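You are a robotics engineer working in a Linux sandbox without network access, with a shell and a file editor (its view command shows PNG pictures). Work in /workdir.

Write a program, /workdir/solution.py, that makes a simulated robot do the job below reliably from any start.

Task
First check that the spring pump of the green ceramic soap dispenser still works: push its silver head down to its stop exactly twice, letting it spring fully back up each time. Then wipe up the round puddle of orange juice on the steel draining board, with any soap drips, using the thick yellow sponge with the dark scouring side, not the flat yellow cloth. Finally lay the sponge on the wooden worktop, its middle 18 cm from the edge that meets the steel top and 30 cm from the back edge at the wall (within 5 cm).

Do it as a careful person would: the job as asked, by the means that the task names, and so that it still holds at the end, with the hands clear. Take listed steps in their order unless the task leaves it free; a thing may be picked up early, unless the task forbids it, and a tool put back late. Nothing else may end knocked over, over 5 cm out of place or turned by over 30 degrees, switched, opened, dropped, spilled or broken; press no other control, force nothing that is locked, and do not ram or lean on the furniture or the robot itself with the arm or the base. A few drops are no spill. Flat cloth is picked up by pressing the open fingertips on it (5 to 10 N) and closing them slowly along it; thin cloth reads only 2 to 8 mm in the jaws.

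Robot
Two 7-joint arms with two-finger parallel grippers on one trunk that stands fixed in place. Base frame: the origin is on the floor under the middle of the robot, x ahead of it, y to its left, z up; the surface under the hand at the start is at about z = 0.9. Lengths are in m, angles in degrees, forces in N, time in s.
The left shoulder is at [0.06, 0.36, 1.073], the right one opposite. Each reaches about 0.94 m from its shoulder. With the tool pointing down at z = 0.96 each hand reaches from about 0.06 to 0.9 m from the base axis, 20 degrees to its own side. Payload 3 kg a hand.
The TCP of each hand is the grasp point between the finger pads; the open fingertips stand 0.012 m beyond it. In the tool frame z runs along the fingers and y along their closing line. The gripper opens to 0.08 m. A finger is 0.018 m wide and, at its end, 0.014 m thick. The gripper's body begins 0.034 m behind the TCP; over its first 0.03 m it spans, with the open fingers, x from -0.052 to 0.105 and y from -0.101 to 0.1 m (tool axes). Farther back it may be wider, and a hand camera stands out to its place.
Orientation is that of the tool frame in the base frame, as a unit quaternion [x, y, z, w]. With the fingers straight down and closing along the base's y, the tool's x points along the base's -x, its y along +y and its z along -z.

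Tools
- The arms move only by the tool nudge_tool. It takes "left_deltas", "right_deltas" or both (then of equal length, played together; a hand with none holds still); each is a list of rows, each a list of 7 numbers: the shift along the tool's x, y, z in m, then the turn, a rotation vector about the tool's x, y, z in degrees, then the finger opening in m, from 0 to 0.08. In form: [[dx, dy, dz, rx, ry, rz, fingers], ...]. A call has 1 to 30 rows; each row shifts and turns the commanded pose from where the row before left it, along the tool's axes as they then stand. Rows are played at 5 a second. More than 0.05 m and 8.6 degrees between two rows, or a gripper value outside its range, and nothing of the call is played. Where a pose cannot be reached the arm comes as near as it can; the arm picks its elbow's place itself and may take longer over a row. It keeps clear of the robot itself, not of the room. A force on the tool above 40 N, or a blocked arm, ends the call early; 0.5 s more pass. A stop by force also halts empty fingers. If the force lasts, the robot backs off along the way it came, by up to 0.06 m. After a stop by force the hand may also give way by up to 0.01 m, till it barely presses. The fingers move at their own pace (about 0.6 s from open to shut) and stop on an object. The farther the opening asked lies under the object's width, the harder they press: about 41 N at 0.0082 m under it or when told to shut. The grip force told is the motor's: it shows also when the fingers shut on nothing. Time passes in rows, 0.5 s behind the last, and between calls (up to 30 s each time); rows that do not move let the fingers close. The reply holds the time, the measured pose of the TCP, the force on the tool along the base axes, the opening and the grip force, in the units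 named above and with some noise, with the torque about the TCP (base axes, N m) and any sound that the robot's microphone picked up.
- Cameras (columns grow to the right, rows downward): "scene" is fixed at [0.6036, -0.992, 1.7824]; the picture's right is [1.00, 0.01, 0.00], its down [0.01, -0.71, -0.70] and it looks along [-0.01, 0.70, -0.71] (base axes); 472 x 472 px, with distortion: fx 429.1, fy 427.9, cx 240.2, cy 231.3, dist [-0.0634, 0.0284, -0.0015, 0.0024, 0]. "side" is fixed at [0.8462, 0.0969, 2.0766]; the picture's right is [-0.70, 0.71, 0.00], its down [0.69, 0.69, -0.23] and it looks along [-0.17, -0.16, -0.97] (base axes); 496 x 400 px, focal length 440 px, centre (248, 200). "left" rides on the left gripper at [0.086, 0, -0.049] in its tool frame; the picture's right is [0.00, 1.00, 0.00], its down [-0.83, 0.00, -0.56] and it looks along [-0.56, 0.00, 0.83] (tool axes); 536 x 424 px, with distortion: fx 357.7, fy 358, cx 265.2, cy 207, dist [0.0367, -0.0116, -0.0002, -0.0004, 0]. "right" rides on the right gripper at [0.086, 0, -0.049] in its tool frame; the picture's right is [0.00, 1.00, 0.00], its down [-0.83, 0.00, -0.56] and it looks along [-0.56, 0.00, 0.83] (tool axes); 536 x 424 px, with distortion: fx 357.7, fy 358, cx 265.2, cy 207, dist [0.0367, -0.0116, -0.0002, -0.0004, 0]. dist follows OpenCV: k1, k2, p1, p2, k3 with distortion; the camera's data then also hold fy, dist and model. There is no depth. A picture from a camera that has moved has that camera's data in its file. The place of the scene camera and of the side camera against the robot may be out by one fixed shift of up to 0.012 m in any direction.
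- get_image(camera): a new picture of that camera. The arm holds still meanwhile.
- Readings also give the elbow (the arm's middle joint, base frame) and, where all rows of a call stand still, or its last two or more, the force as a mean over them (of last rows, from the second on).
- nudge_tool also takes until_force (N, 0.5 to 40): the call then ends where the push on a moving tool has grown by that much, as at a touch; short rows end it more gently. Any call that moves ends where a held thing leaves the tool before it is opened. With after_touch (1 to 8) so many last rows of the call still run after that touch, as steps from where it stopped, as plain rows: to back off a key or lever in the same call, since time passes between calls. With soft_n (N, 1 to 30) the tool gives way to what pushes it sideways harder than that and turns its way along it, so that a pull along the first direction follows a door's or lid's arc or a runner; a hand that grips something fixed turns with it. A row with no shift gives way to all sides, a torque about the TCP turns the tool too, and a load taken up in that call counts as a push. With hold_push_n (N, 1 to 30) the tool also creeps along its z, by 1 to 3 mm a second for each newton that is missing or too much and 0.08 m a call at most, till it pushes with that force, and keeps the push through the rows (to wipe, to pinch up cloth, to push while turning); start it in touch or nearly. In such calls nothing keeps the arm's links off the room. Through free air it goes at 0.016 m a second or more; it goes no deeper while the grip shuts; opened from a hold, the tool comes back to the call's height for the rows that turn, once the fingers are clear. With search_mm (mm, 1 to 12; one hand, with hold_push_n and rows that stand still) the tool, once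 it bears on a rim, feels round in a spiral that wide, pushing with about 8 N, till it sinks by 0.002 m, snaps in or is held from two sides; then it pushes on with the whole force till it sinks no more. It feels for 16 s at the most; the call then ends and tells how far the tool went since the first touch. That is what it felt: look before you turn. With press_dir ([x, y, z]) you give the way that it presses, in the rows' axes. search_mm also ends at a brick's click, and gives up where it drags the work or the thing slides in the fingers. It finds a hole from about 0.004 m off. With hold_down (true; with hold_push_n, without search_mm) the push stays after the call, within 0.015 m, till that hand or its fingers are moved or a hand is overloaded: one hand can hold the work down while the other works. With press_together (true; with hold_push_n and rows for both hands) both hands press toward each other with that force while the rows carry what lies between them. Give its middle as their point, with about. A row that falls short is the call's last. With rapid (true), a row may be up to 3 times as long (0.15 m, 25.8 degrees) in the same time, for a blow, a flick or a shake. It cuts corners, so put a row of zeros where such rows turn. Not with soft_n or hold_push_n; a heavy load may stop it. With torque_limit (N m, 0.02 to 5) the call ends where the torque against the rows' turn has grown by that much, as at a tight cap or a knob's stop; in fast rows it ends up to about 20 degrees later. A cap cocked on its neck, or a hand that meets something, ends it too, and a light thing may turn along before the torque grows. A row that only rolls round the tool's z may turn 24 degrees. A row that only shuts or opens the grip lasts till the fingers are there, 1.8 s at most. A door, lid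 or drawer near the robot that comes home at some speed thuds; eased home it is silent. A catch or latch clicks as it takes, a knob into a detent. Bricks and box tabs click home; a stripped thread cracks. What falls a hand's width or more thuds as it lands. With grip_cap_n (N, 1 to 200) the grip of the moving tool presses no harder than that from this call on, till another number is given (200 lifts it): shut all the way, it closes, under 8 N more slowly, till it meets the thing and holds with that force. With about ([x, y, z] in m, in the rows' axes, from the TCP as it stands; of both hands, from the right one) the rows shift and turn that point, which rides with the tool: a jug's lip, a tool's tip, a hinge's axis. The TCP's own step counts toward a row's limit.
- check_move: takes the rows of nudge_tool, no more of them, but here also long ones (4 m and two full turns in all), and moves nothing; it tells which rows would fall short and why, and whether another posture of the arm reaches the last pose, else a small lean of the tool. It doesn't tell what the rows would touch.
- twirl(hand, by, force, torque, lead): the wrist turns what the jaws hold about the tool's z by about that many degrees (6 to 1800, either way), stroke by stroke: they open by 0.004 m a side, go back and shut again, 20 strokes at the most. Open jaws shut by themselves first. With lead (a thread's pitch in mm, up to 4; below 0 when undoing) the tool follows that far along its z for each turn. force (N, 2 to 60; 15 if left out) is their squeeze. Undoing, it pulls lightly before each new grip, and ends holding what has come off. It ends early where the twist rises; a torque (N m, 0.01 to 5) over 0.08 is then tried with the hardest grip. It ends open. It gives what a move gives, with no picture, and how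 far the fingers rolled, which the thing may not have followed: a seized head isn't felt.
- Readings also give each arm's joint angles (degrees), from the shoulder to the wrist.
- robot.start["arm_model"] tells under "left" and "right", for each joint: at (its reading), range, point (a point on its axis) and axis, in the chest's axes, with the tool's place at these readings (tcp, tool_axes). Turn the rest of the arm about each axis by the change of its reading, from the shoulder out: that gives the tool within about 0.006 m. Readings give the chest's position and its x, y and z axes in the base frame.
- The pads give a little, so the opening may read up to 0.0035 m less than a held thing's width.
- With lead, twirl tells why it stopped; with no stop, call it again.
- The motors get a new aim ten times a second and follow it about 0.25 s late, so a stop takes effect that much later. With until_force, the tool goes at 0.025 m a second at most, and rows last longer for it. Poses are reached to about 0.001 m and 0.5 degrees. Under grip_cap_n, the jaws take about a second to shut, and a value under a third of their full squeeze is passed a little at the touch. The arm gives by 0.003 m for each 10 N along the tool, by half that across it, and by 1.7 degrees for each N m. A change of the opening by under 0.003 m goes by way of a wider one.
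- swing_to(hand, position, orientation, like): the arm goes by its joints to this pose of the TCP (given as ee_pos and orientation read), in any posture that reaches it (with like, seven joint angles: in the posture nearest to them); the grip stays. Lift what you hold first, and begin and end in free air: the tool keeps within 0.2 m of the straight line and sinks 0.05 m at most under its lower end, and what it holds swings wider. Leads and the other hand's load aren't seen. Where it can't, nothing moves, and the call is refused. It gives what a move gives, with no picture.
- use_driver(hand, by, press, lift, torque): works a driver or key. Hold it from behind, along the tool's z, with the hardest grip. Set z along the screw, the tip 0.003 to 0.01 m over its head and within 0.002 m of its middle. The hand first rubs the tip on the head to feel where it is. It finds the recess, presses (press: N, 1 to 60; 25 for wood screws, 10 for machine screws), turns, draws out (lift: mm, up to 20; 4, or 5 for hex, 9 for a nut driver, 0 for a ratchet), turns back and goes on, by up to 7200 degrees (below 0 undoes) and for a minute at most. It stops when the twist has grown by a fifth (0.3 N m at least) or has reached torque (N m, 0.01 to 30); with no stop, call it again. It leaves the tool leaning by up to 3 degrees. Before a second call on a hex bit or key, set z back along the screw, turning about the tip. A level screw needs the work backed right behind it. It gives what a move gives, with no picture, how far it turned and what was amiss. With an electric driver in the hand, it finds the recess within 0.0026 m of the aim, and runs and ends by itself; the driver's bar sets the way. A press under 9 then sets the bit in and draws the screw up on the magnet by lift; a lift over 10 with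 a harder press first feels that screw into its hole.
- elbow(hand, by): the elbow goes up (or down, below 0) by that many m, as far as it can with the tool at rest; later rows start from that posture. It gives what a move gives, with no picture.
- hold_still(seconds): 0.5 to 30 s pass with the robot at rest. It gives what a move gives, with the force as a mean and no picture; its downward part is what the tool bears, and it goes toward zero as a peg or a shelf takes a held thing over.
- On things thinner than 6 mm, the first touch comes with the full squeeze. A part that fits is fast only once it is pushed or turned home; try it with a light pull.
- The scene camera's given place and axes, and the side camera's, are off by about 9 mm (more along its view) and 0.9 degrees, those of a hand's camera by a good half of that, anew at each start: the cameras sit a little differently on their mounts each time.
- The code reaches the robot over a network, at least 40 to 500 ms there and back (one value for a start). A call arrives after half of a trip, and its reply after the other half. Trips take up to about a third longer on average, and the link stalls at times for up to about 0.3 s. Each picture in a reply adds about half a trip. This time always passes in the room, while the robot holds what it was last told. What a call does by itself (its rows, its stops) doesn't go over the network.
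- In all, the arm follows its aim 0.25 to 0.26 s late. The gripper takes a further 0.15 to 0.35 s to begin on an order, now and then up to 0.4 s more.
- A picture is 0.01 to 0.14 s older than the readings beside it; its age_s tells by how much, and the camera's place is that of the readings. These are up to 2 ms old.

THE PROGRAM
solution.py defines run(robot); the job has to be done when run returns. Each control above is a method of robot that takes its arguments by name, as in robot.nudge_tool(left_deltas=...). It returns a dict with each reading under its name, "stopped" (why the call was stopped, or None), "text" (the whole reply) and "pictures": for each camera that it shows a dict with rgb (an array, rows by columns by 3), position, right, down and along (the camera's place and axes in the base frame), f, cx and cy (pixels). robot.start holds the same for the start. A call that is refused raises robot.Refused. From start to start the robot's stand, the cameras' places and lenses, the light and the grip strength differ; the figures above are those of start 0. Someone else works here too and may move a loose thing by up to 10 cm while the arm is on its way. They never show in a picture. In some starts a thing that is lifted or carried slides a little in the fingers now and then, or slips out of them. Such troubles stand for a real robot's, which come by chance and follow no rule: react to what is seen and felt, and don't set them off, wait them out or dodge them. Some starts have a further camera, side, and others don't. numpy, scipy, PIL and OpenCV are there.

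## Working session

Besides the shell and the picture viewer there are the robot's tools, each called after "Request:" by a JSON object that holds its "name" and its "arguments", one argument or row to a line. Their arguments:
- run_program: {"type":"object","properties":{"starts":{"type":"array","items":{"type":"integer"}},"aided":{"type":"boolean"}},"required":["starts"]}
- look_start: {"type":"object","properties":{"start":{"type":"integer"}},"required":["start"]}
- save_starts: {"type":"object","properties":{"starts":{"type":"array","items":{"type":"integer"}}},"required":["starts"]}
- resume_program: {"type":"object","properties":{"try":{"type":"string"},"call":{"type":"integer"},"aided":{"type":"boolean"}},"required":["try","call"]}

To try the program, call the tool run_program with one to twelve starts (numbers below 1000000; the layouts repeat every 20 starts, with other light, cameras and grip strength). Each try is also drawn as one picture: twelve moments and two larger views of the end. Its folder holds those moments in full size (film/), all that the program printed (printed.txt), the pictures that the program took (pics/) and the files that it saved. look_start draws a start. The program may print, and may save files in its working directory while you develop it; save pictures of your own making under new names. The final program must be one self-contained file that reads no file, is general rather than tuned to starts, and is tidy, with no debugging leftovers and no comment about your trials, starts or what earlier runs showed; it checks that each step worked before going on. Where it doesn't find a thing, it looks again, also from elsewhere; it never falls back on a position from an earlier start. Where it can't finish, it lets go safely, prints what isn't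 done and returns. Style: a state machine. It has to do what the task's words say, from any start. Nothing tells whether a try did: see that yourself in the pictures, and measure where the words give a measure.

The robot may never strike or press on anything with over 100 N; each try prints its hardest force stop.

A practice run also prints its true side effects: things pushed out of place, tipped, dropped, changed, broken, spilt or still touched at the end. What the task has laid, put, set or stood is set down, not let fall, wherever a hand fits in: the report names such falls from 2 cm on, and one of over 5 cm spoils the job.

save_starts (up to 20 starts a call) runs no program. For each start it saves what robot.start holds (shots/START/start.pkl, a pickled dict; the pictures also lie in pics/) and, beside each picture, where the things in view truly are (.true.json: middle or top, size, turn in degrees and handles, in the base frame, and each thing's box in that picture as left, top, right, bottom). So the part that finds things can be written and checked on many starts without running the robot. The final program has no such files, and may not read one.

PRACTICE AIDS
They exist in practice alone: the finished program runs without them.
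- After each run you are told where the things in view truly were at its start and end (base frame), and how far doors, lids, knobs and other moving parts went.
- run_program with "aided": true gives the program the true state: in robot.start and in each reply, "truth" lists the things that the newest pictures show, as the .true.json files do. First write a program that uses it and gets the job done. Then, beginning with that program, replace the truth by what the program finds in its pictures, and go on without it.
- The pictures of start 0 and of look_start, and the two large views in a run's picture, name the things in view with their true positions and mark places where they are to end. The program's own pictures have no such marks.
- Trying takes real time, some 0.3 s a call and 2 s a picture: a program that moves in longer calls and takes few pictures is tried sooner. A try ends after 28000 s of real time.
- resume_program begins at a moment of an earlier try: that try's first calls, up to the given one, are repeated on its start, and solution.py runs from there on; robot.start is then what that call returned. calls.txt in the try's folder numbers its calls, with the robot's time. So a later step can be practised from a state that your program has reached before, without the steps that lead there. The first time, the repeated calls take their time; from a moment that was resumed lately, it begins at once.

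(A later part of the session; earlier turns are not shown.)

View /workdir/view/m.png

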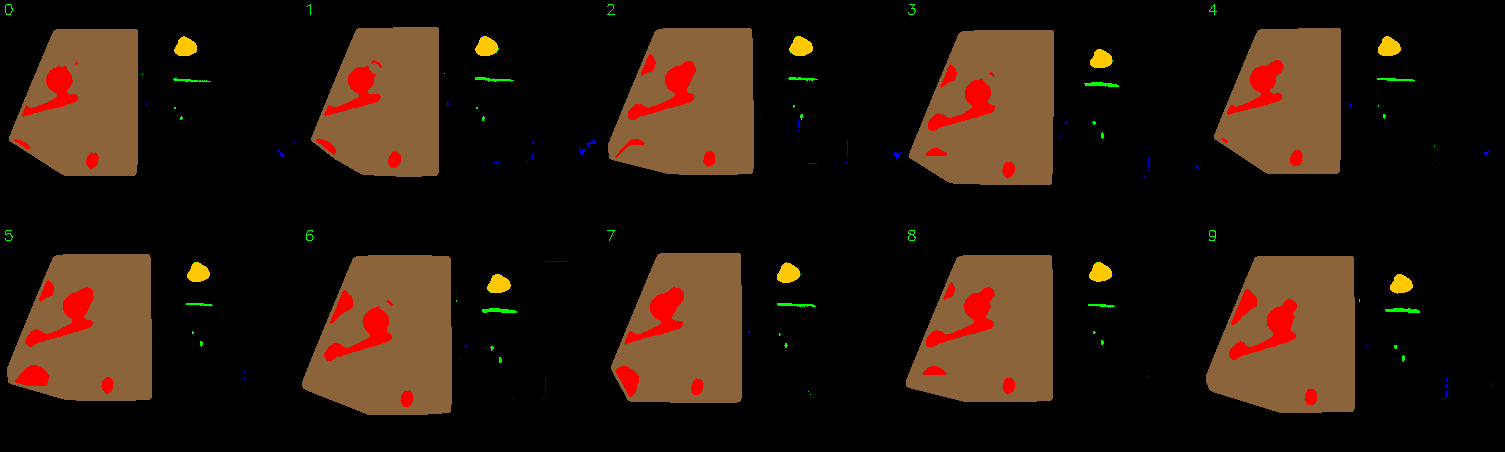

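```bash
cd /workdir; ls; ls dev runs; cat dev/p1_head.py
```

```text
dev
pics
runs
shots
solution.py
start0
view
dev:
camlib.py
col.py
e1.py
e2.py
e3.py
e4.py
fing.py
lib0.py
mont.py
p1_head.py
p2_vision.py
tv.py

runs:
002_start0
003_start0
004_start0
005_start1
005_start10
005_start2
005_start3
005_start4
005_start5
005_start6
005_start7
005_start8
005_start9
"""Test the soap pump twice, wipe the draining board, lay the sponge on the worktop.

The job runs as a state machine (class Job). Every place is measured with the hand
cameras; the constants only describe the robot and the sizes and looks of the things.
"""
from dataclasses import dataclass
from itertools import product

import cv2
import numpy as np
from scipy import ndimage, sparse, stats
from scipy.sparse.csgraph import dijkstra
from scipy.spatial.transform import Rotation

HANDS = ("left", "right")
UP = np.array([0.0, 0.0, 1.0])
SURFACE = 0.9                       # height of the worktop and the draining board
FROM_SEAM, FROM_WALL = 0.18, 0.30   # where the sponge is to lie
STROKES = 2

SPONGE_LENGTH, SPONGE_WIDTH, SPONGE_HEIGHT = 0.088, 0.065, 0.044
SCOURER_HEIGHT = 0.041              # middle of the dark layer
BOTTLE_RADIUS, BOTTLE_HEIGHT = 0.038, 0.125
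HEAD_HEIGHT, SPOUT_HEIGHT, SPOUT_LENGTH = 0.162, 0.153, 0.076
DRIP_RADIUS = 0.035

OPEN = 0.08
CAMERA = np.array([0.086, 0.0, -0.049])     # in the tool frame


def heading(angle):
    """Level unit vector(s) at an angle in degrees."""
    return np.stack([np.cos(np.radians(angle)), np.sin(np.radians(angle))], -1)


def bearing(vector):
    return np.degrees(np.arctan2(vector[1], vector[0]))


def wrap(angle, period=360.0):
    return (angle + period / 2) % period - period / 2


def at(xy, z):
    """Points xy set at the height z."""
    x, y, z = np.broadcast_arrays(np.asarray(xy)[..., 0], np.asarray(xy)[..., 1], z)
    return np.stack([x, y, z], -1).astype(float)


def disc(radius):
    return cv2.getStructuringElement(cv2.MORPH_ELLIPSE, (2 * radius + 1, 2 * radius + 1))


def opened(mask, radius):
    return cv2.morphologyEx(mask.astype(np.uint8), cv2.MORPH_OPEN, disc(radius)) > 0


def closed(mask, radius):
    return cv2.morphologyEx(mask.astype(np.uint8), cv2.MORPH_CLOSE, disc(radius)) > 0


def largest(mask):
    labels, count = ndimage.label(mask)
    return labels == 1 + np.argmax(np.bincount(labels.ravel())[1:]) if count else mask


class Grid:
    """Cells over the counter; rows run along x and columns along y."""

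    def __init__(self, low, high, step):
        self.low, self.step = np.asarray(low, float), step
        axes = [np.arange(a, b + step / 2, step) for a, b in zip(low, high)]
        self.xy = np.stack(np.meshgrid(*axes, indexing="ij"), -1)

    @classmethod
    def around(cls, centre, reach, step):
        return cls(np.asarray(centre) - reach, np.asarray(centre) + reach, step)

    def best(self, score):
        return self.xy[np.unravel_index(np.argmax(score), score.shape)]

    def cells(self, xy):
        index = np.rint((np.asarray(xy) - self.low) / self.step).astype(int)
        index = np.clip(index, 0, np.array(self.xy.shape[:2]) - 1)
        return index[..., 0], index[..., 1]


COUNTER = Grid((0.2, -0.7), (1.1, 0.5), 0.004)
```

```bash
cd /workdir; cat dev/p2_vision.py
```

```text
# ---------------------------------------------------------------- seeing

# Outline of one dark fingertip in an exactly mounted hand camera, jaws open:
# image x, image y (at focal length 1), depth, and the outward normal.
FINGERTIP = np.array([
    [0.440, 0.349, 0.092, 0.0, -1.0], [0.460, 0.349, 0.092, 0.0, -1.0],
    [0.480, 0.349, 0.092, 0.0, -1.0], [0.500, 0.349, 0.092, 0.0, -1.0],
    [0.407, 0.375, 0.097, -1.0, 0.0], [0.392, 0.410, 0.101, -1.0, 0.0],
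    [0.390, 0.430, 0.102, -1.0, 0.0], [0.391, 0.450, 0.102, -1.0, 0.0],
    [0.395, 0.470, 0.100, -1.0, 0.0], [0.401, 0.490, 0.098, -1.0, 0.1],
    [0.540, 0.370, 0.089, 0.9, -0.4], [0.561, 0.410, 0.084, 0.9, -0.4]])


def to_pixels(picture, local):
    """Pixels of points given in the camera's axes."""
    depth = np.maximum(local[..., 2], 1e-3)
    x, y = (np.clip(local[..., i] / depth, -1.2, 1.2) for i in (0, 1))
    k1, k2, p1, p2, k3 = picture.get("dist", np.zeros(5))
    r = x * x + y * y
    scale = 1 + r * (k1 + r * (k2 + r * k3))
    u = x * scale + 2 * p1 * x * y + p2 * (r + 2 * x * x)
    v = y * scale + 2 * p2 * x * y + p1 * (r + 2 * y * y)
    return np.stack([u * picture["f"] + picture["cx"],
                     v * picture.get("fy", picture["f"]) + picture["cy"]], -1)


def read_pixels(image, pixels):
    """Bilinear values of an image, 0 outside it."""
    return ndimage.map_coordinates(image, [pixels[..., 1], pixels[..., 0]], np.float32, order=1)


def mounting_error(picture):
    """Shift of a hand camera along its own axes, found from where it sees the open fingertips."""
    grey = np.log(cv2.GaussianBlur(picture["rgb"].mean(2), (0, 0), 1.0) + 10)
    outline = np.vstack([FINGERTIP, FINGERTIP * [-1, 1, 1, -1, 1]])
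    shift = np.zeros(3)
    for step, band in ((0.002, 0.014), (0.0004, 0.006)):
        shifts = shift + step * np.array(list(product(range(-6, 7), range(-6, 7), range(-10, 11))))
        outer, inner = (
            read_pixels(grey, to_pixels(
                picture, at(outline[:, :2] + side * outline[:, 3:], 1) * outline[:, 2:3] - shifts[:, None]))
            for side in (band, -band))
        score = (np.tanh(2 * (outer - inner)) * (inner > 0) * (outer > 0)).mean(1)
        shift = shifts[np.argmax(score)]
    return shift, score.max()


def neutral_colour(picture):
    """Colour of the greyer half of a picture, which stands for the camera's cast."""
    colours = picture["rgb"][::4, ::4].reshape(-1, 3).astype(np.float32) + 1
    colours = colours[(colours.max(1) > 0.5 * np.median(colours.max(1))) & (colours.max(1) < 250)]
    saturation = 1 - colours.min(1) / colours.max(1)
    return np.median(colours[saturation <= np.median(saturation)], 0)


class View:
    """A hand camera's picture with its corrected place and its colour masks."""

    def __init__(self, picture, shift, neutral, fingers):
        self.picture = picture
        self.axes = np.array([picture["right"], picture["down"], picture["along"]])
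        self.origin = np.asarray(picture["position"]) + shift @ self.axes
        hidden = np.zeros(picture["rgb"].shape[:2], np.uint8)
        for corners in fingers:
            cv2.fillConvexPoly(hidden, cv2.convexHull(self.project(corners).astype(np.int32)), 1)
        self.seen = hidden == 0
        rgb = cv2.GaussianBlur(picture["rgb"].astype(np.float32), (0, 0), 1.0) / neutral
        hue, saturation, self.value = cv2.split(cv2.cvtColor(rgb, cv2.COLOR_RGB2HSV))
        red, green, blue = cv2.split(rgb)
        self.teal = self.seen & (green - red > 0.045 * (green + red + 0.05)) & (blue > 0.8 * green)
        self.dark = self.seen & (self.value < 0.42)
        self.yellow = self.seen & (hue > 42) & (hue < 75) & (saturation > 0.72) & ~self.dark
        self.orange = self.seen & (hue > 15) & (hue < 44) & (saturation > 0.27) & (self.value > 0.55)

    def project(self, points):
        return to_pixels(self.picture, (points - self.origin) @ self.axes.T)

    def sample(self, image, points):
        return read_pixels(image.astype(np.float32), self.project(points))


@dataclass
class Dispenser:
    xy: np.ndarray
    spout: float = 0.0      # heading of the spout

    @property
    def drip(self):
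        return self.xy + SPOUT_LENGTH * heading(self.spout)


@dataclass
class Sponge:
    xy: np.ndarray
    yaw: float              # heading of its long side
    flat: bool = True       # dark side up


def bottle_match(view, xy, band):
    """How well a teal cylinder standing at each xy fits the outline in the view."""
    sight = xy - view.origin[:2]
    distance = np.maximum(np.linalg.norm(sight, axis=-1, keepdims=True), 1.5 * BOTTLE_RADIUS)
    across = sight[..., ::-1] * [-1, 1] / distance
    half = BOTTLE_RADIUS / np.sqrt(1 - (BOTTLE_RADIUS / distance) ** 2)
    heights = SURFACE + np.linspace(0.005, 0.075, 5)

    def teal(offset):
        return view.sample(view.teal, at((xy + offset * across)[..., None, :], heights)).mean(-1)

    return sum(teal(side * (half - band)) - teal(side * (half + band)) for side in (-1, 1)) / 2


def find_bottle(views, near=None):
    """Axis of the dispenser where all the views agree on it, or None."""
    grid = Grid((0.3, -0.4), (1.0, 0.4), 0.008) if near is None else Grid.around(near, 0.024, 0.004)
    score = np.min([bottle_match(view, grid.xy, 0.012) for view in views], 0)
    if score.max() < 0.5:
        return None
    grid = Grid.around(grid.best(ndimage.gaussian_filter(score, 1.0)), 0.015, 0.001)
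    score = sum(bottle_match(view, grid.xy, band) for view in views for band in (0.002, 0.004, 0.007))
    return grid.best(ndimage.gaussian_filter(score, 1.5))


def find_spout(views, xy):
    """Heading of the chrome spout: the spoke round the head that has sharp edges in every view."""
    angles = np.arange(0.0, 360.0, 3.0)
    spokes = heading(angles)[:, None, None] * np.linspace(0.028, SPOUT_LENGTH - 0.012, 10)[:, None, None]
    across = heading(angles + 90)[:, None, None] * np.linspace(-0.008, 0.008, 13)[:, None]
    points = at(xy + spokes + across, SURFACE + SPOUT_HEIGHT)
    score = 0
    for view in views:
        profile = view.sample(view.value, points)
        edges = np.median(np.abs(np.diff(profile, axis=2)).sum(2), 1)
        score = score + np.log(edges + 0.05)
    return wrap(angles[np.argmax(ndimage.gaussian_filter1d(score, 1.5, mode="wrap"))])


def sponge_template(grid, yaw, margin):
    """Mask of the sponge's top, grown by a margin, in the cells of a grid."""
    xy = Grid.around((0, 0), np.ceil(0.07 / grid.step) * grid.step, grid.step).xy
    return ((np.abs(xy @ heading(yaw)) < SPONGE_LENGTH / 2 + margin)
            & (np.abs(xy @ heading(yaw + 90)) < SPONGE_WIDTH / 2 + margin)).astype(np.float32)


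def outline_box(points):
    """Middle, heading, length and width of the smallest rectangle round some points."""
    centre, sides, angle = cv2.minAreaRect((points * 1000).astype(np.float32))
    return np.array(centre) / 1000, angle + (90 if sides[1] > sides[0] else 0), max(sides) / 1000, min(sides) / 1000


def find_sponge(view):
    """The sponge lying dark side up: a dark rectangle of its size beside strong yellow, or None."""
    height = SURFACE + SCOURER_HEIGHT
    dark = view.sample(view.dark, at(COUNTER.xy, height))
    yellow = view.sample(view.yellow, at(COUNTER.xy, height))
    beside_yellow = cv2.blur(yellow, (31, 31)) > 0.012
    best = (0.6, None, None)
    for yaw in range(0, 180, 10):
        inside = sponge_template(COUNTER, yaw, -0.003)
        ring = sponge_template(COUNTER, yaw, 0.014) - sponge_template(COUNTER, yaw, 0.005)
        score = cv2.filter2D(dark, -1, inside / inside.sum() - 0.7 * ring / ring.sum()) * beside_yellow
        if score.max() > best[0]:
            best = (score.max(), COUNTER.best(score), yaw)
    _, xy, yaw = best
    if xy is None:
        return None
    grid = Grid.around(xy, 0.07, 0.001)
    window = sponge_template(grid, yaw, 0.011)[:grid.xy.shape[0], :grid.xy.shape[1]] > 0
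    top = largest(opened((view.sample(view.dark, at(grid.xy, height)) > 0.5) & window, 3))
    centre, angle, length, width = outline_box(grid.xy[top])
    if abs(length - SPONGE_LENGTH) > 0.018 or abs(width - SPONGE_WIDTH) > 0.015:
        return Sponge(xy, yaw)
    return Sponge(centre, angle)


def find_turned_sponge(view):
    """The sponge lying on another face, or None; exact only when seen from straight above."""
    points = at(COUNTER.xy, SURFACE + SPONGE_HEIGHT)
    foam = largest(opened(closed(view.sample(view.yellow, points) > 0.5, 1), 2))
    if not 0.0012 < foam.sum() * COUNTER.step ** 2 < 0.015:
        return None
    scourer = (view.sample(view.dark, points) > 0.5) & ndimage.binary_dilation(foam, disc(3))
    centre, angle, _, _ = outline_box(COUNTER.xy[foam | scourer])
    return Sponge(centre, angle, flat=False)


def edge_line(mask, seen, axis):
    """A point and the direction of a mask's straight far edge along x (axis 0) or y (axis 1)."""
    beyond = np.roll(seen & ~mask, -3, axis)
    last = mask.shape[axis] - 1 - np.argmax(np.flip(mask, axis), axis)
    lines = np.arange(len(last))
    cells = (last, lines) if axis == 0 else (lines, last)
    points = COUNTER.xy[cells][mask[cells] & beyond[cells]]
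    if len(points) < 25:
        return None
    slope, offset = stats.siegelslopes(points[:, axis] + COUNTER.step / 2, points[:, 1 - axis])
    point, direction = np.array([offset, 0.0]), np.array([slope, 1.0]) / np.hypot(slope, 1)
    return (point, direction) if axis == 0 else (point[::-1], direction[::-1])


@dataclass
class Worktop:
    corner: np.ndarray      # where the seam with the steel meets the wall
    to_wall: np.ndarray     # unit vectors
    to_steel: np.ndarray
    wood: np.ndarray        # cells of COUNTER: the top, and what stands on it
    clutter: np.ndarray

    @property
    def goal(self):
        return self.corner - FROM_WALL * self.to_wall - FROM_SEAM * self.to_steel

    def from_wall(self, xy):
        return (self.corner - xy) @ self.to_wall

    def from_seam(self, xy):
        return (self.corner - xy) @ self.to_steel


def find_worktop(view):
    """The wooden top with its two edges and the things on it, or None."""
    points = at(COUNTER.xy, SURFACE)
    seen = view.sample(view.seen, points) > 0.99
    bare = view.sample(view.orange, points) > 0.5
    wood = largest(opened(bare, 2))
    back, seam = edge_line(wood, seen, 0), edge_line(wood, seen, 1)
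    if wood.sum() * COUNTER.step ** 2 < 0.06 or back is None or seam is None or abs(back[1] @ seam[1]) > 0.1:
        return None
    along = np.linalg.solve(np.column_stack([back[1], -seam[1]]), seam[0] - back[0])[0]
    to_wall = heading((bearing(seam[1]) + bearing(back[1]) - 90) / 2)
    top = Worktop(back[0] + along * back[1], to_wall, to_wall[::-1] * [-1, 1], convex(wood), wood)
    glass = cv2.morphologyEx(view.value, cv2.MORPH_BLACKHAT, disc(4)) > 0.15 * view.value
    glass = view.sample(cv2.dilate(glass.astype(np.uint8), disc(1)), points) > 0.3
    inner = ndimage.binary_erosion(top.wood & seen, disc(3))
    top.clutter = opened(ndimage.binary_fill_holes(closed((glass | ~bare) & inner, 3)), 1)
    return top


def convex(mask):
    hull = np.zeros(mask.shape, np.uint8)
    cv2.fillConvexPoly(hull, cv2.convexHull(cv2.findNonZero(mask.astype(np.uint8))), 1)
    return hull > 0


def wall_offset(view, top, xy):
    """How much farther than thought the dark line at the wall's foot lies, seen from close by."""
    offsets = np.arange(-0.03, 0.03, 0.001)
    foot = xy + top.from_wall(xy) * top.to_wall + np.linspace(-0.1, 0.04, 15)[:, None] * top.to_steel
    points = at(foot + offsets[:, None, None] * top.to_wall, SURFACE)
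    profile = np.median(view.sample(view.value, points), 1)
    dip = ndimage.grey_closing(profile, 13) - profile
    return offsets[np.argmax(dip)] if dip.max() > 0.1 and profile.min() > 0 else 0.0


def juice_cells(view, top):
    """Cells of COUNTER on the steel that look orange; mirror images may be among them."""
    steel = (top.from_seam(COUNTER.xy) < -0.015) & (top.from_wall(COUNTER.xy) > 0.03)
    return steel & (view.sample(view.orange, at(COUNTER.xy, SURFACE)) > 0.5)


def find_puddle(views, top):
    """Cells of the round orange patch that lies at the same place in all the views, or None."""
    masks = [juice_cells(view, top) for view in views]
    core = largest(opened(np.all(masks, 0), 3))
    if core.sum() * COUNTER.step ** 2 < 0.0008:
        return None
    return opened(np.any(masks, 0), 3) & ndimage.binary_dilation(core, disc(4))
```

```bash
cd /workdir; cat dev/tv.py; cat dev/lib0.py; cat dev/mont.py; cat dev/camlib.py
```

```text
import sys,glob,time,pickle; sys.path.insert(0,'/workdir/dev')
exec(open('/workdir/dev/p1_head.py').read()+open('/workdir/dev/p2_vision.py').read())
from mont import mont
np.set_printoptions(precision=1,suppress=True,linewidth=200)
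def fingers(read,h):
    p=np.array(read[h+'_ee_pos']);R=Rotation.from_quat(read[h+'_orientation']);g=read[h+'_finger_gap']/2
    c=np.array([[x,g+y,z] for x in(-0.013,0.013) for y,z in((-0.003,0.014),(0.018,0.014),(-0.003,-0.04),(0.04,-0.04))])
    return [p+R.apply(c*[1,s,1]) for s in(-1,1)]
ims=[]
for d in sorted(glob.glob('/workdir/runs/005_start*')):
    X={n:pickle.load(open(f'{d}/{n}.pkl','rb')) for n in 'sl sr top hov sp1 sp2 pud'.split()}
    t0=time.time()
    cal={'left':(*mounting_error(X['sl']['pic']),neutral_colour(X['sl']['pic'])),'right':(*mounting_error(X['sr']['pic']),neutral_colour(X['sr']['pic']))}
    V={}
    for n in X:
        h='right' if n in('sr','top','hov') else 'left'
        V[n]=View(X[n]['pic'],cal[h][0],cal[h][2],fingers(X[n]['read'],h))
    t1=time.time()
    T={t['name']:t for t in X['sl']['truth']}; sp=np.array(T['scouring sponge']['centre'][:2]); o=sp-[0.857,0.203]; ax=o+[0.595,0.02]
    e=lambda a,b: None if a is None else (a-b)*1000
    b=find_bottle([V['sl'],V['sr']]); bh=find_bottle([V['hov']],b); bp=find_bottle([V['pud']],b); t2=time.time()
    S=[find_sponge(V[n]) for n in('sl','sr','sp1','sp2')]; t3=time.time()
    top=find_worktop(V['sr']); pud=find_puddle([V['sl'],V['sr']],top); t4=time.time()
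    w=[wall_offset(V[n],top,sp)+top.from_wall(sp) for n in('sp1','sp2')]
    print(d[-2:],'cal %.2f %.2f'%(cal['left'][1],cal['right'][1]),'bot',e(b,ax),e(bh,ax),e(bp,ax),'spout',find_spout([V['sl'],V['sr']],b),find_spout([V['sl'],V['sr'],V['hov']],b),'goal',e(top.goal,o+[0.65,-0.28]),'wall',np.array([top.from_wall(sp)]+w)*1000)
    print('     sponge',*[(str(e(s.xy,sp))+' %.0f'%wrap(s.yaw-91,180)) if s else None for s in S],'pud',(COUNTER.xy[pud].mean(0)-o)*1000,pud.sum(), 'T %.1f %.1f %.1f %.1f'%(t1-t0,t2-t1,t3-t2,t4-t3))
    im=np.zeros(pud.shape+(3,),np.uint8); im[top.wood]=(60,100,140); im[top.clutter]=(0,0,255); im[juice_cells(V['sl'],top)]=(255,0,0); im[juice_cells(V['sr'],top)]=(0,255,0); im[pud]=(0,200,255); ims.append(im)
mont(ims,'/workdir/view/m.png',5,1)
import numpy as np, cv2, pickle
from scipy.spatial.transform import Rotation as Rot

def tool_frame(yaw=0., lean=0., lean_dir=0.):
    """fingers down, closing along y, turned by yaw; then fingertips leaned towards heading lean_dir"""
    R = Rot.from_euler('z', yaw, degrees=True) * Rot.from_quat([0, 1, 0, 0])
    a = np.radians(lean_dir)
    return Rot.from_rotvec(np.radians(lean) * np.array([np.sin(a), -np.cos(a), 0])) * R

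class Bot:
    def __init__(s, robot):
        s.r = robot; s.last = robot.start; s.n = 0
        s.gap = {h: 0.08 for h in ('left', 'right')}
    def pose(s, h):
        return np.array(s.last[h + '_ee_pos']), Rot.from_quat(s.last[h + '_orientation'])
    def rows(s, h, way, step=0.04, turn=7., gap=None):
        p, R = s.pose(h); out = []
        g = s.gap[h] if gap is None else gap
        for q, Q in way:
            q = np.array(q, float); Q = R if Q is None else Q
            rv = (R.inv() * Q).as_rotvec()
            n = max(1, int(np.ceil(max(np.linalg.norm(q - p) / step, np.degrees(np.linalg.norm(rv)) / turn))))
            for i in range(n):
                Ri = R * Rot.from_rotvec(rv * i / n)
                out.append([*Ri.inv().apply((q - p) / n), *np.degrees(rv / n), g])
            p, R = q, Q
        return [[float(v) for v in r] for r in out]
    def play(s, h, rows, **kw):
        for i in range(0, len(rows), 30):
            s.last = s.r.nudge_tool(**{h + '_deltas': rows[i:i + 30]}, **kw)
            s.gap[h] = rows[i:i + 30][-1][6]
            if s.last['stopped']: break
        return s.last
    def go(s, h, p, R=None, step=0.04, gap=None, **kw):
        s.play(h, s.rows(h, [(p, R)], step, gap=gap), **kw); s.say(h); return s.last
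    def say(s, h, tag=''):
        l = s.last
        print(tag, 't', l['t'], h, l[h + '_ee_pos'], 'F', l[h + '_force'], 'T', l[h + '_wrist_torque'], 'gap', l[h + '_finger_gap'], l[h + '_gripper_force'], 'J', l[h + '_joint angles'], 'stop:', l['stopped'], list(l.get('pictures', {})))
    def look(s, cam, name):
        r = s.r.get_image(camera=cam)
        pic = r['pictures'][cam]
        pickle.dump({'pic': pic, 'truth': r.get('truth'), 'read': {k: v for k, v in s.last.items() if k not in ('pictures',)}}, open(name + '.pkl', 'wb'))
        cv2.imwrite(name + '.png', pic['rgb'][:, :, ::-1])
        return r
    def truth(s, name, r=None):
        t = (r or s.last).get('truth') or []
        if isinstance(t, dict): t = t['things']
        for x in t:
            if x['name'] == name: return x

def grip_frame(yaw, pitch=0., roll=0.):
    """yaw about vertical; pitch leans the body to the camera side; roll leans about tool x"""
    return Rot.from_euler('z', yaw, degrees=True) * Rot.from_quat([0, 1, 0, 0]) * Rot.from_euler('XY', [roll, -pitch], degrees=True)

def both(b, L=None, R=None, step=0.045, gl=None, gr=None):
    rl = b.rows('left', L, step, turn=8, gap=gl) if L else None
    rr = b.rows('right', R, step, turn=8, gap=gr) if R else None
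    n = max(len(rl), len(rr))
    rl += [[0] * 6 + [rl[-1][6]]] * (n - len(rl)); rr += [[0] * 6 + [rr[-1][6]]] * (n - len(rr))
    b.last = b.r.nudge_tool(left_deltas=rl, right_deltas=rr); b.gap = {'left': rl[-1][6], 'right': rr[-1][6]}
    b.say('left'); b.say('right')
def cam_at(c, R):
    return np.array(c) - R.apply([0.086, 0, -0.049]), R
import sys,cv2,numpy as np
def mont(files,out,cols=3,scale=1.0,labels=None):
    ims=[cv2.imread(f) if isinstance(f,str) else f for f in files]
    h=max(i.shape[0] for i in ims); w=max(i.shape[1] for i in ims)
    T=[]
    for k,i in enumerate(ims):
        c=np.zeros((h,w,3),np.uint8); c[:i.shape[0],:i.shape[1]]=i
        c=cv2.resize(c,None,fx=scale,fy=scale,interpolation=cv2.INTER_AREA if scale<1 else cv2.INTER_CUBIC)
        lab=labels[k] if labels else (files[k].split('/')[-1][:-4] if isinstance(files[k],str) else str(k))
        cv2.putText(c,str(lab),(3,14),0,0.5,(0,255,0),1); T.append(c)
    while len(T)%cols: T.append(T[0]*0)
    cv2.imwrite(out,np.vstack([np.hstack(T[r:r+cols]) for r in range(0,len(T),cols)]))
if __name__=='__main__':
    mont(sys.argv[4:],'/workdir/view/'+sys.argv[1]+'.png',int(sys.argv[2]),float(sys.argv[3]))
import numpy as np, cv2, pickle
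def K(p): return np.array([[p['f'],0,p['cx']],[0,p.get('fy',p['f']),p['cy']],[0,0,1.]])
def D(p): return np.array(p.get('dist',[0]*5),float)
def axes(p): return np.array([p['right'],p['down'],p['along']],float)
def project(p,P):
    P=np.asarray(P,float); c=(P.reshape(-1,3)-p['position'])@axes(p).T
    x,y=c[:,0]/c[:,2],c[:,1]/c[:,2]; k1,k2,p1,p2,k3=D(p); r=x*x+y*y; f=1+k1*r+k2*r*r+k3*r**3
    u=x*f+2*p1*x*y+p2*(r+2*x*x); v=y*f+p1*(r+2*y*y)+2*p2*x*y
    return np.stack([u*p['f']+p['cx'],v*p.get('fy',p['f'])+p['cy']],1).reshape(P.shape[:-1]+(2,))
def rays(p,uv):
    n=cv2.undistortPoints(np.asarray(uv,float).reshape(-1,1,2),K(p),D(p)).reshape(-1,2)
    return np.c_[n,np.ones(len(n))]@axes(p)
def onplane(p,uv,z):
    d=rays(p,uv); return p['position']+d*((z-p['position'][2])/d[:,2])[:,None]
def ortho(p,x0,x1,y0,y1,z=0.897,res=0.001):
    X,Y=np.meshgrid(np.arange(x0,x1,res),np.arange(y0,y1,res),indexing='ij')
    uv=project(p,np.stack([X,Y,X*0+z],-1)).astype(np.float32)
    return cv2.remap(p['rgb'],uv[...,0],uv[...,1],cv2.INTER_CUBIC)
def load(f): return pickle.load(open(f,'rb'))
```

View /workdir/start0/pics/000_scene.png

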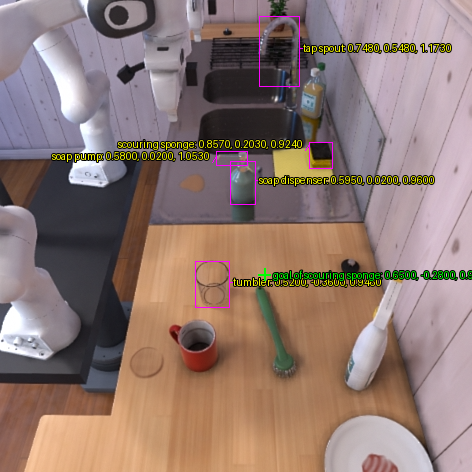

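```bash
cd /workdir; python3 dev/mont.py a 4 0.75 runs/005_start1/{sl,sr,hov,top,sp1,sp2,pud}.png runs/005_start2/hov.png; cat dev/e4.py; cat dev/e3.py; cat shots/0/pics/*left*.true.json 2>/dev/null | head -c 3000; ls shots/0 shots/0/pics
```

```text
def run(robot):
    b = Bot(robot); T = {}
    def look(cam, name):
        r = b.look(cam, name)
        for n in ('soap pump', 'scouring sponge'):
            t = b.truth(n, r)
            if t:
                v = np.array(t['handles'][0] if n == 'soap pump' else t['centre'])
                if n in T and np.linalg.norm(v - T[n]) > 0.004: print('MOVED', n, name, T[n], v)
                T[n] = v
    D = tool_frame()
    both(b, [([0.36, 0.18, 1.33], D)], [([0.36, -0.18, 1.33], D)])
    look('left', 'sl'); look('right', 'sr')
    h = T['soap pump']
    both(b, [([0.36, 0.36, 1.3], D)], [cam_at([h[0], h[1], 1.27], grip_frame(0, -15))])
    look('right', 'top')
    h = T['soap pump']
    b.go('right', h + [0, 0, 0.045], D, gap=0.0)
    look('right', 'hov')
    h = T['soap pump']
    b.go('right', h + [0, 0, 0.02], D, gap=0.0)
    c = T['scouring sponge']
    R = grip_frame(-90, 0, -20)
    both(b, [(c + [-0.08, 0.0, 0.20], R)], [(h + [0, 0, 0.1], D), ([0.40, -0.3, 1.25], D)], gr=0.08)
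    look('left', 'sp1')
    c = T['scouring sponge']
    b.go('left', c + [-0.002, 0, 0.065], R)
    look('left', 'sp2')
    c = T['scouring sponge']
    b.play('left', b.rows('left', [(c + [-0.1, 0, 0.2], R), cam_at([c[0] - 0.40, c[1] - 0.12, 1.27], grip_frame(0, -22))], 0.045, 8)); b.say('left')
    look('left', 'pud')
def run(robot):
    b = Bot(robot)
    c = np.array(b.truth('scouring sponge')['centre'])
    head = np.array(b.truth('soap pump')['handles'][0])
    D = tool_frame()
    b.go('right', [0.35, -0.35, 1.3], D)
    b.go('left', head + [0, 0, 0.06], D, gap=0.0)
    for k in range(2):
        b.go('left', head + [0, 0, 0.018], D, step=0.01)
        for i in range(14):
            b.play('left', [[0, 0, 0.004, 0, 0, 0, 0]] + [[0, 0, 0, 0, 0, 0, 0]] * 2); b.say('left', 'dn')
            if abs(b.last['left_force'][2]) > 20: break
        b.go('left', head + [0, 0, 0.04], D, step=0.01)
    b.go('left', head + [0, 0.1, 0.12], D, gap=0.08)
    view = ([0.40, head[1] - 0.02, 1.2], tool_frame(0, -15, 0))
    R = grip_frame(-90, 20, -20)
    b.go('left', c + [-0.05, 0.04, 0.15], R)
    b.go('right', *view); b.look('right', 'c0'); b.go('right', [0.35, -0.35, 1.3], D)
    g = c + [0, 0, 0.011]
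    b.go('left', g + [0, 0, 0.05], R, step=0.02)
    b.go('left', g, R, step=0.005, until_force=6)
    b.play('left', [[0, 0, 0, 0, 0, 0, 0.025]] * 5); b.say('left', 'grip')
    b.go('left', g + [-0.01, 0, 0.04], R, step=0.01)
    b.go('left', [0.62, 0.19, 0.98], R, step=0.02)
    W = grip_frame(0, 20, -20)
    b.go('left', [0.45, 0.16, 0.98], W, step=0.02)
    b.go('left', [0.44, 0.09, 0.945], W, step=0.02)
    r = b.look('left', 'c1'); print(b.truth('scouring sponge', r))
    for i in range(12):
        p, Q = b.pose('left')
        b.play('left', [[*Q.inv().apply([0, 0, -0.003]), 0, 0, 0, 0.025]] + [[0, 0, 0, 0, 0, 0, 0.025]] * 3); b.say('left', 'dn')
        if abs(b.last['left_force'][2]) > 4: break
    r = b.look('left', 'c2'); print(b.truth('scouring sponge', r))
    z = b.pose('left')[0][2]
    def rel(d):
        p, Q = b.pose('left'); n = int(np.ceil(np.linalg.norm(d) / 0.01))
        b.play('left', [[*Q.inv().apply(np.array(d) / n), 0, 0, 0, 0.025]] * n); b.say('left', 'wipe')
    rel([0, 0.04, 0]); rel([0, -0.08, 0]); rel([0, 0.08, 0])
    rel([0, 0, 0.05]); rel([0, 0.1, 0.0])
    b.go('right', *view); b.look('right', 'c3'); b.go('right', [0.35, -0.35, 1.3], D)
    rel([0, -0.21, 0.0]); rel([0, 0, -0.05])
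    rel([0.06, 0, 0])
    r = b.look('left', 'c4'); print(b.truth('scouring sponge', r), b.truth('soap dispenser', r))
    b.look('scene', 'c5'); b.look('side', 'c6')
    rel([0, -0.03, 0]); rel([0, 0.06, 0]); rel([0, -0.03, 0]); rel([-0.06, 0, 0])
    rel([0, 0, 0.05]); rel([0, 0.21, 0.0])
    b.go('right', *view); b.look('right', 'c7'); b.go('right', [0.35, -0.35, 1.3], D)
{"time_s": 0.0, "things": [{"name": "soap pump", "centre": [0.58, 0.02, 1.053], "handles": [[0.595, 0.02, 1.062]], "moves": "slides", "axis": [0.0, 0.0, -1.0], "now": -0.0, "shut_open": [0.0, 0.016], "box": [28, 129, 73, 212]}, {"name": "scouring sponge", "centre": [0.857, 0.203, 0.924], "corners": [[0.888, 0.161, 0.905], [0.886, 0.246, 0.933], [0.825, 0.244, 0.914], [0.828, 0.159, 0.933]], "top_z": 0.945, "box": [214, 259, 267, 301]}, {"name": "narrow wooden worktop", "top": [0.62, -0.43, 0.9], "size": [0.4, 0.54], "yaw": -90.0}, {"name": "tap spout", "centre": [0.748, 0.548, 1.173], "handles": [[0.693, 0.509, 1.234]], "moves": "turns", "axis": [0.0, 0.0, 1.0], "pivot": [0.79, 0.578, 0.99], "now": 35.1, "shut_open": [35.0, -45.0], "box": [472, 277, 545, 396]}, {"name": "tumbler", "centre": [0.52, -0.36, 0.946], "size": [0.08, 0.078, 0.092], "yaw": -90.0, "tilt": 0, "foot_top_z": [0.9, 0.992]}, {"name": "soap dispenser", "centre": [0.595, 0.02, 0.96], "size": [0.076, 0.076, 0.126], "yaw": -90.0, "tilt": 0, "foot_top_z": [0.897, 1.023], "box": [53, 115, 134, 197]}]}shots/0:
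pics
start.pkl

shots/0/pics:
000_left.json
000_left.png
000_left.true.json
000_right.json
000_right.png
000_right.true.json
000_scene.json
000_scene.png
000_scene.true.json
000_side.json
000_side.png
000_side.true.json
```

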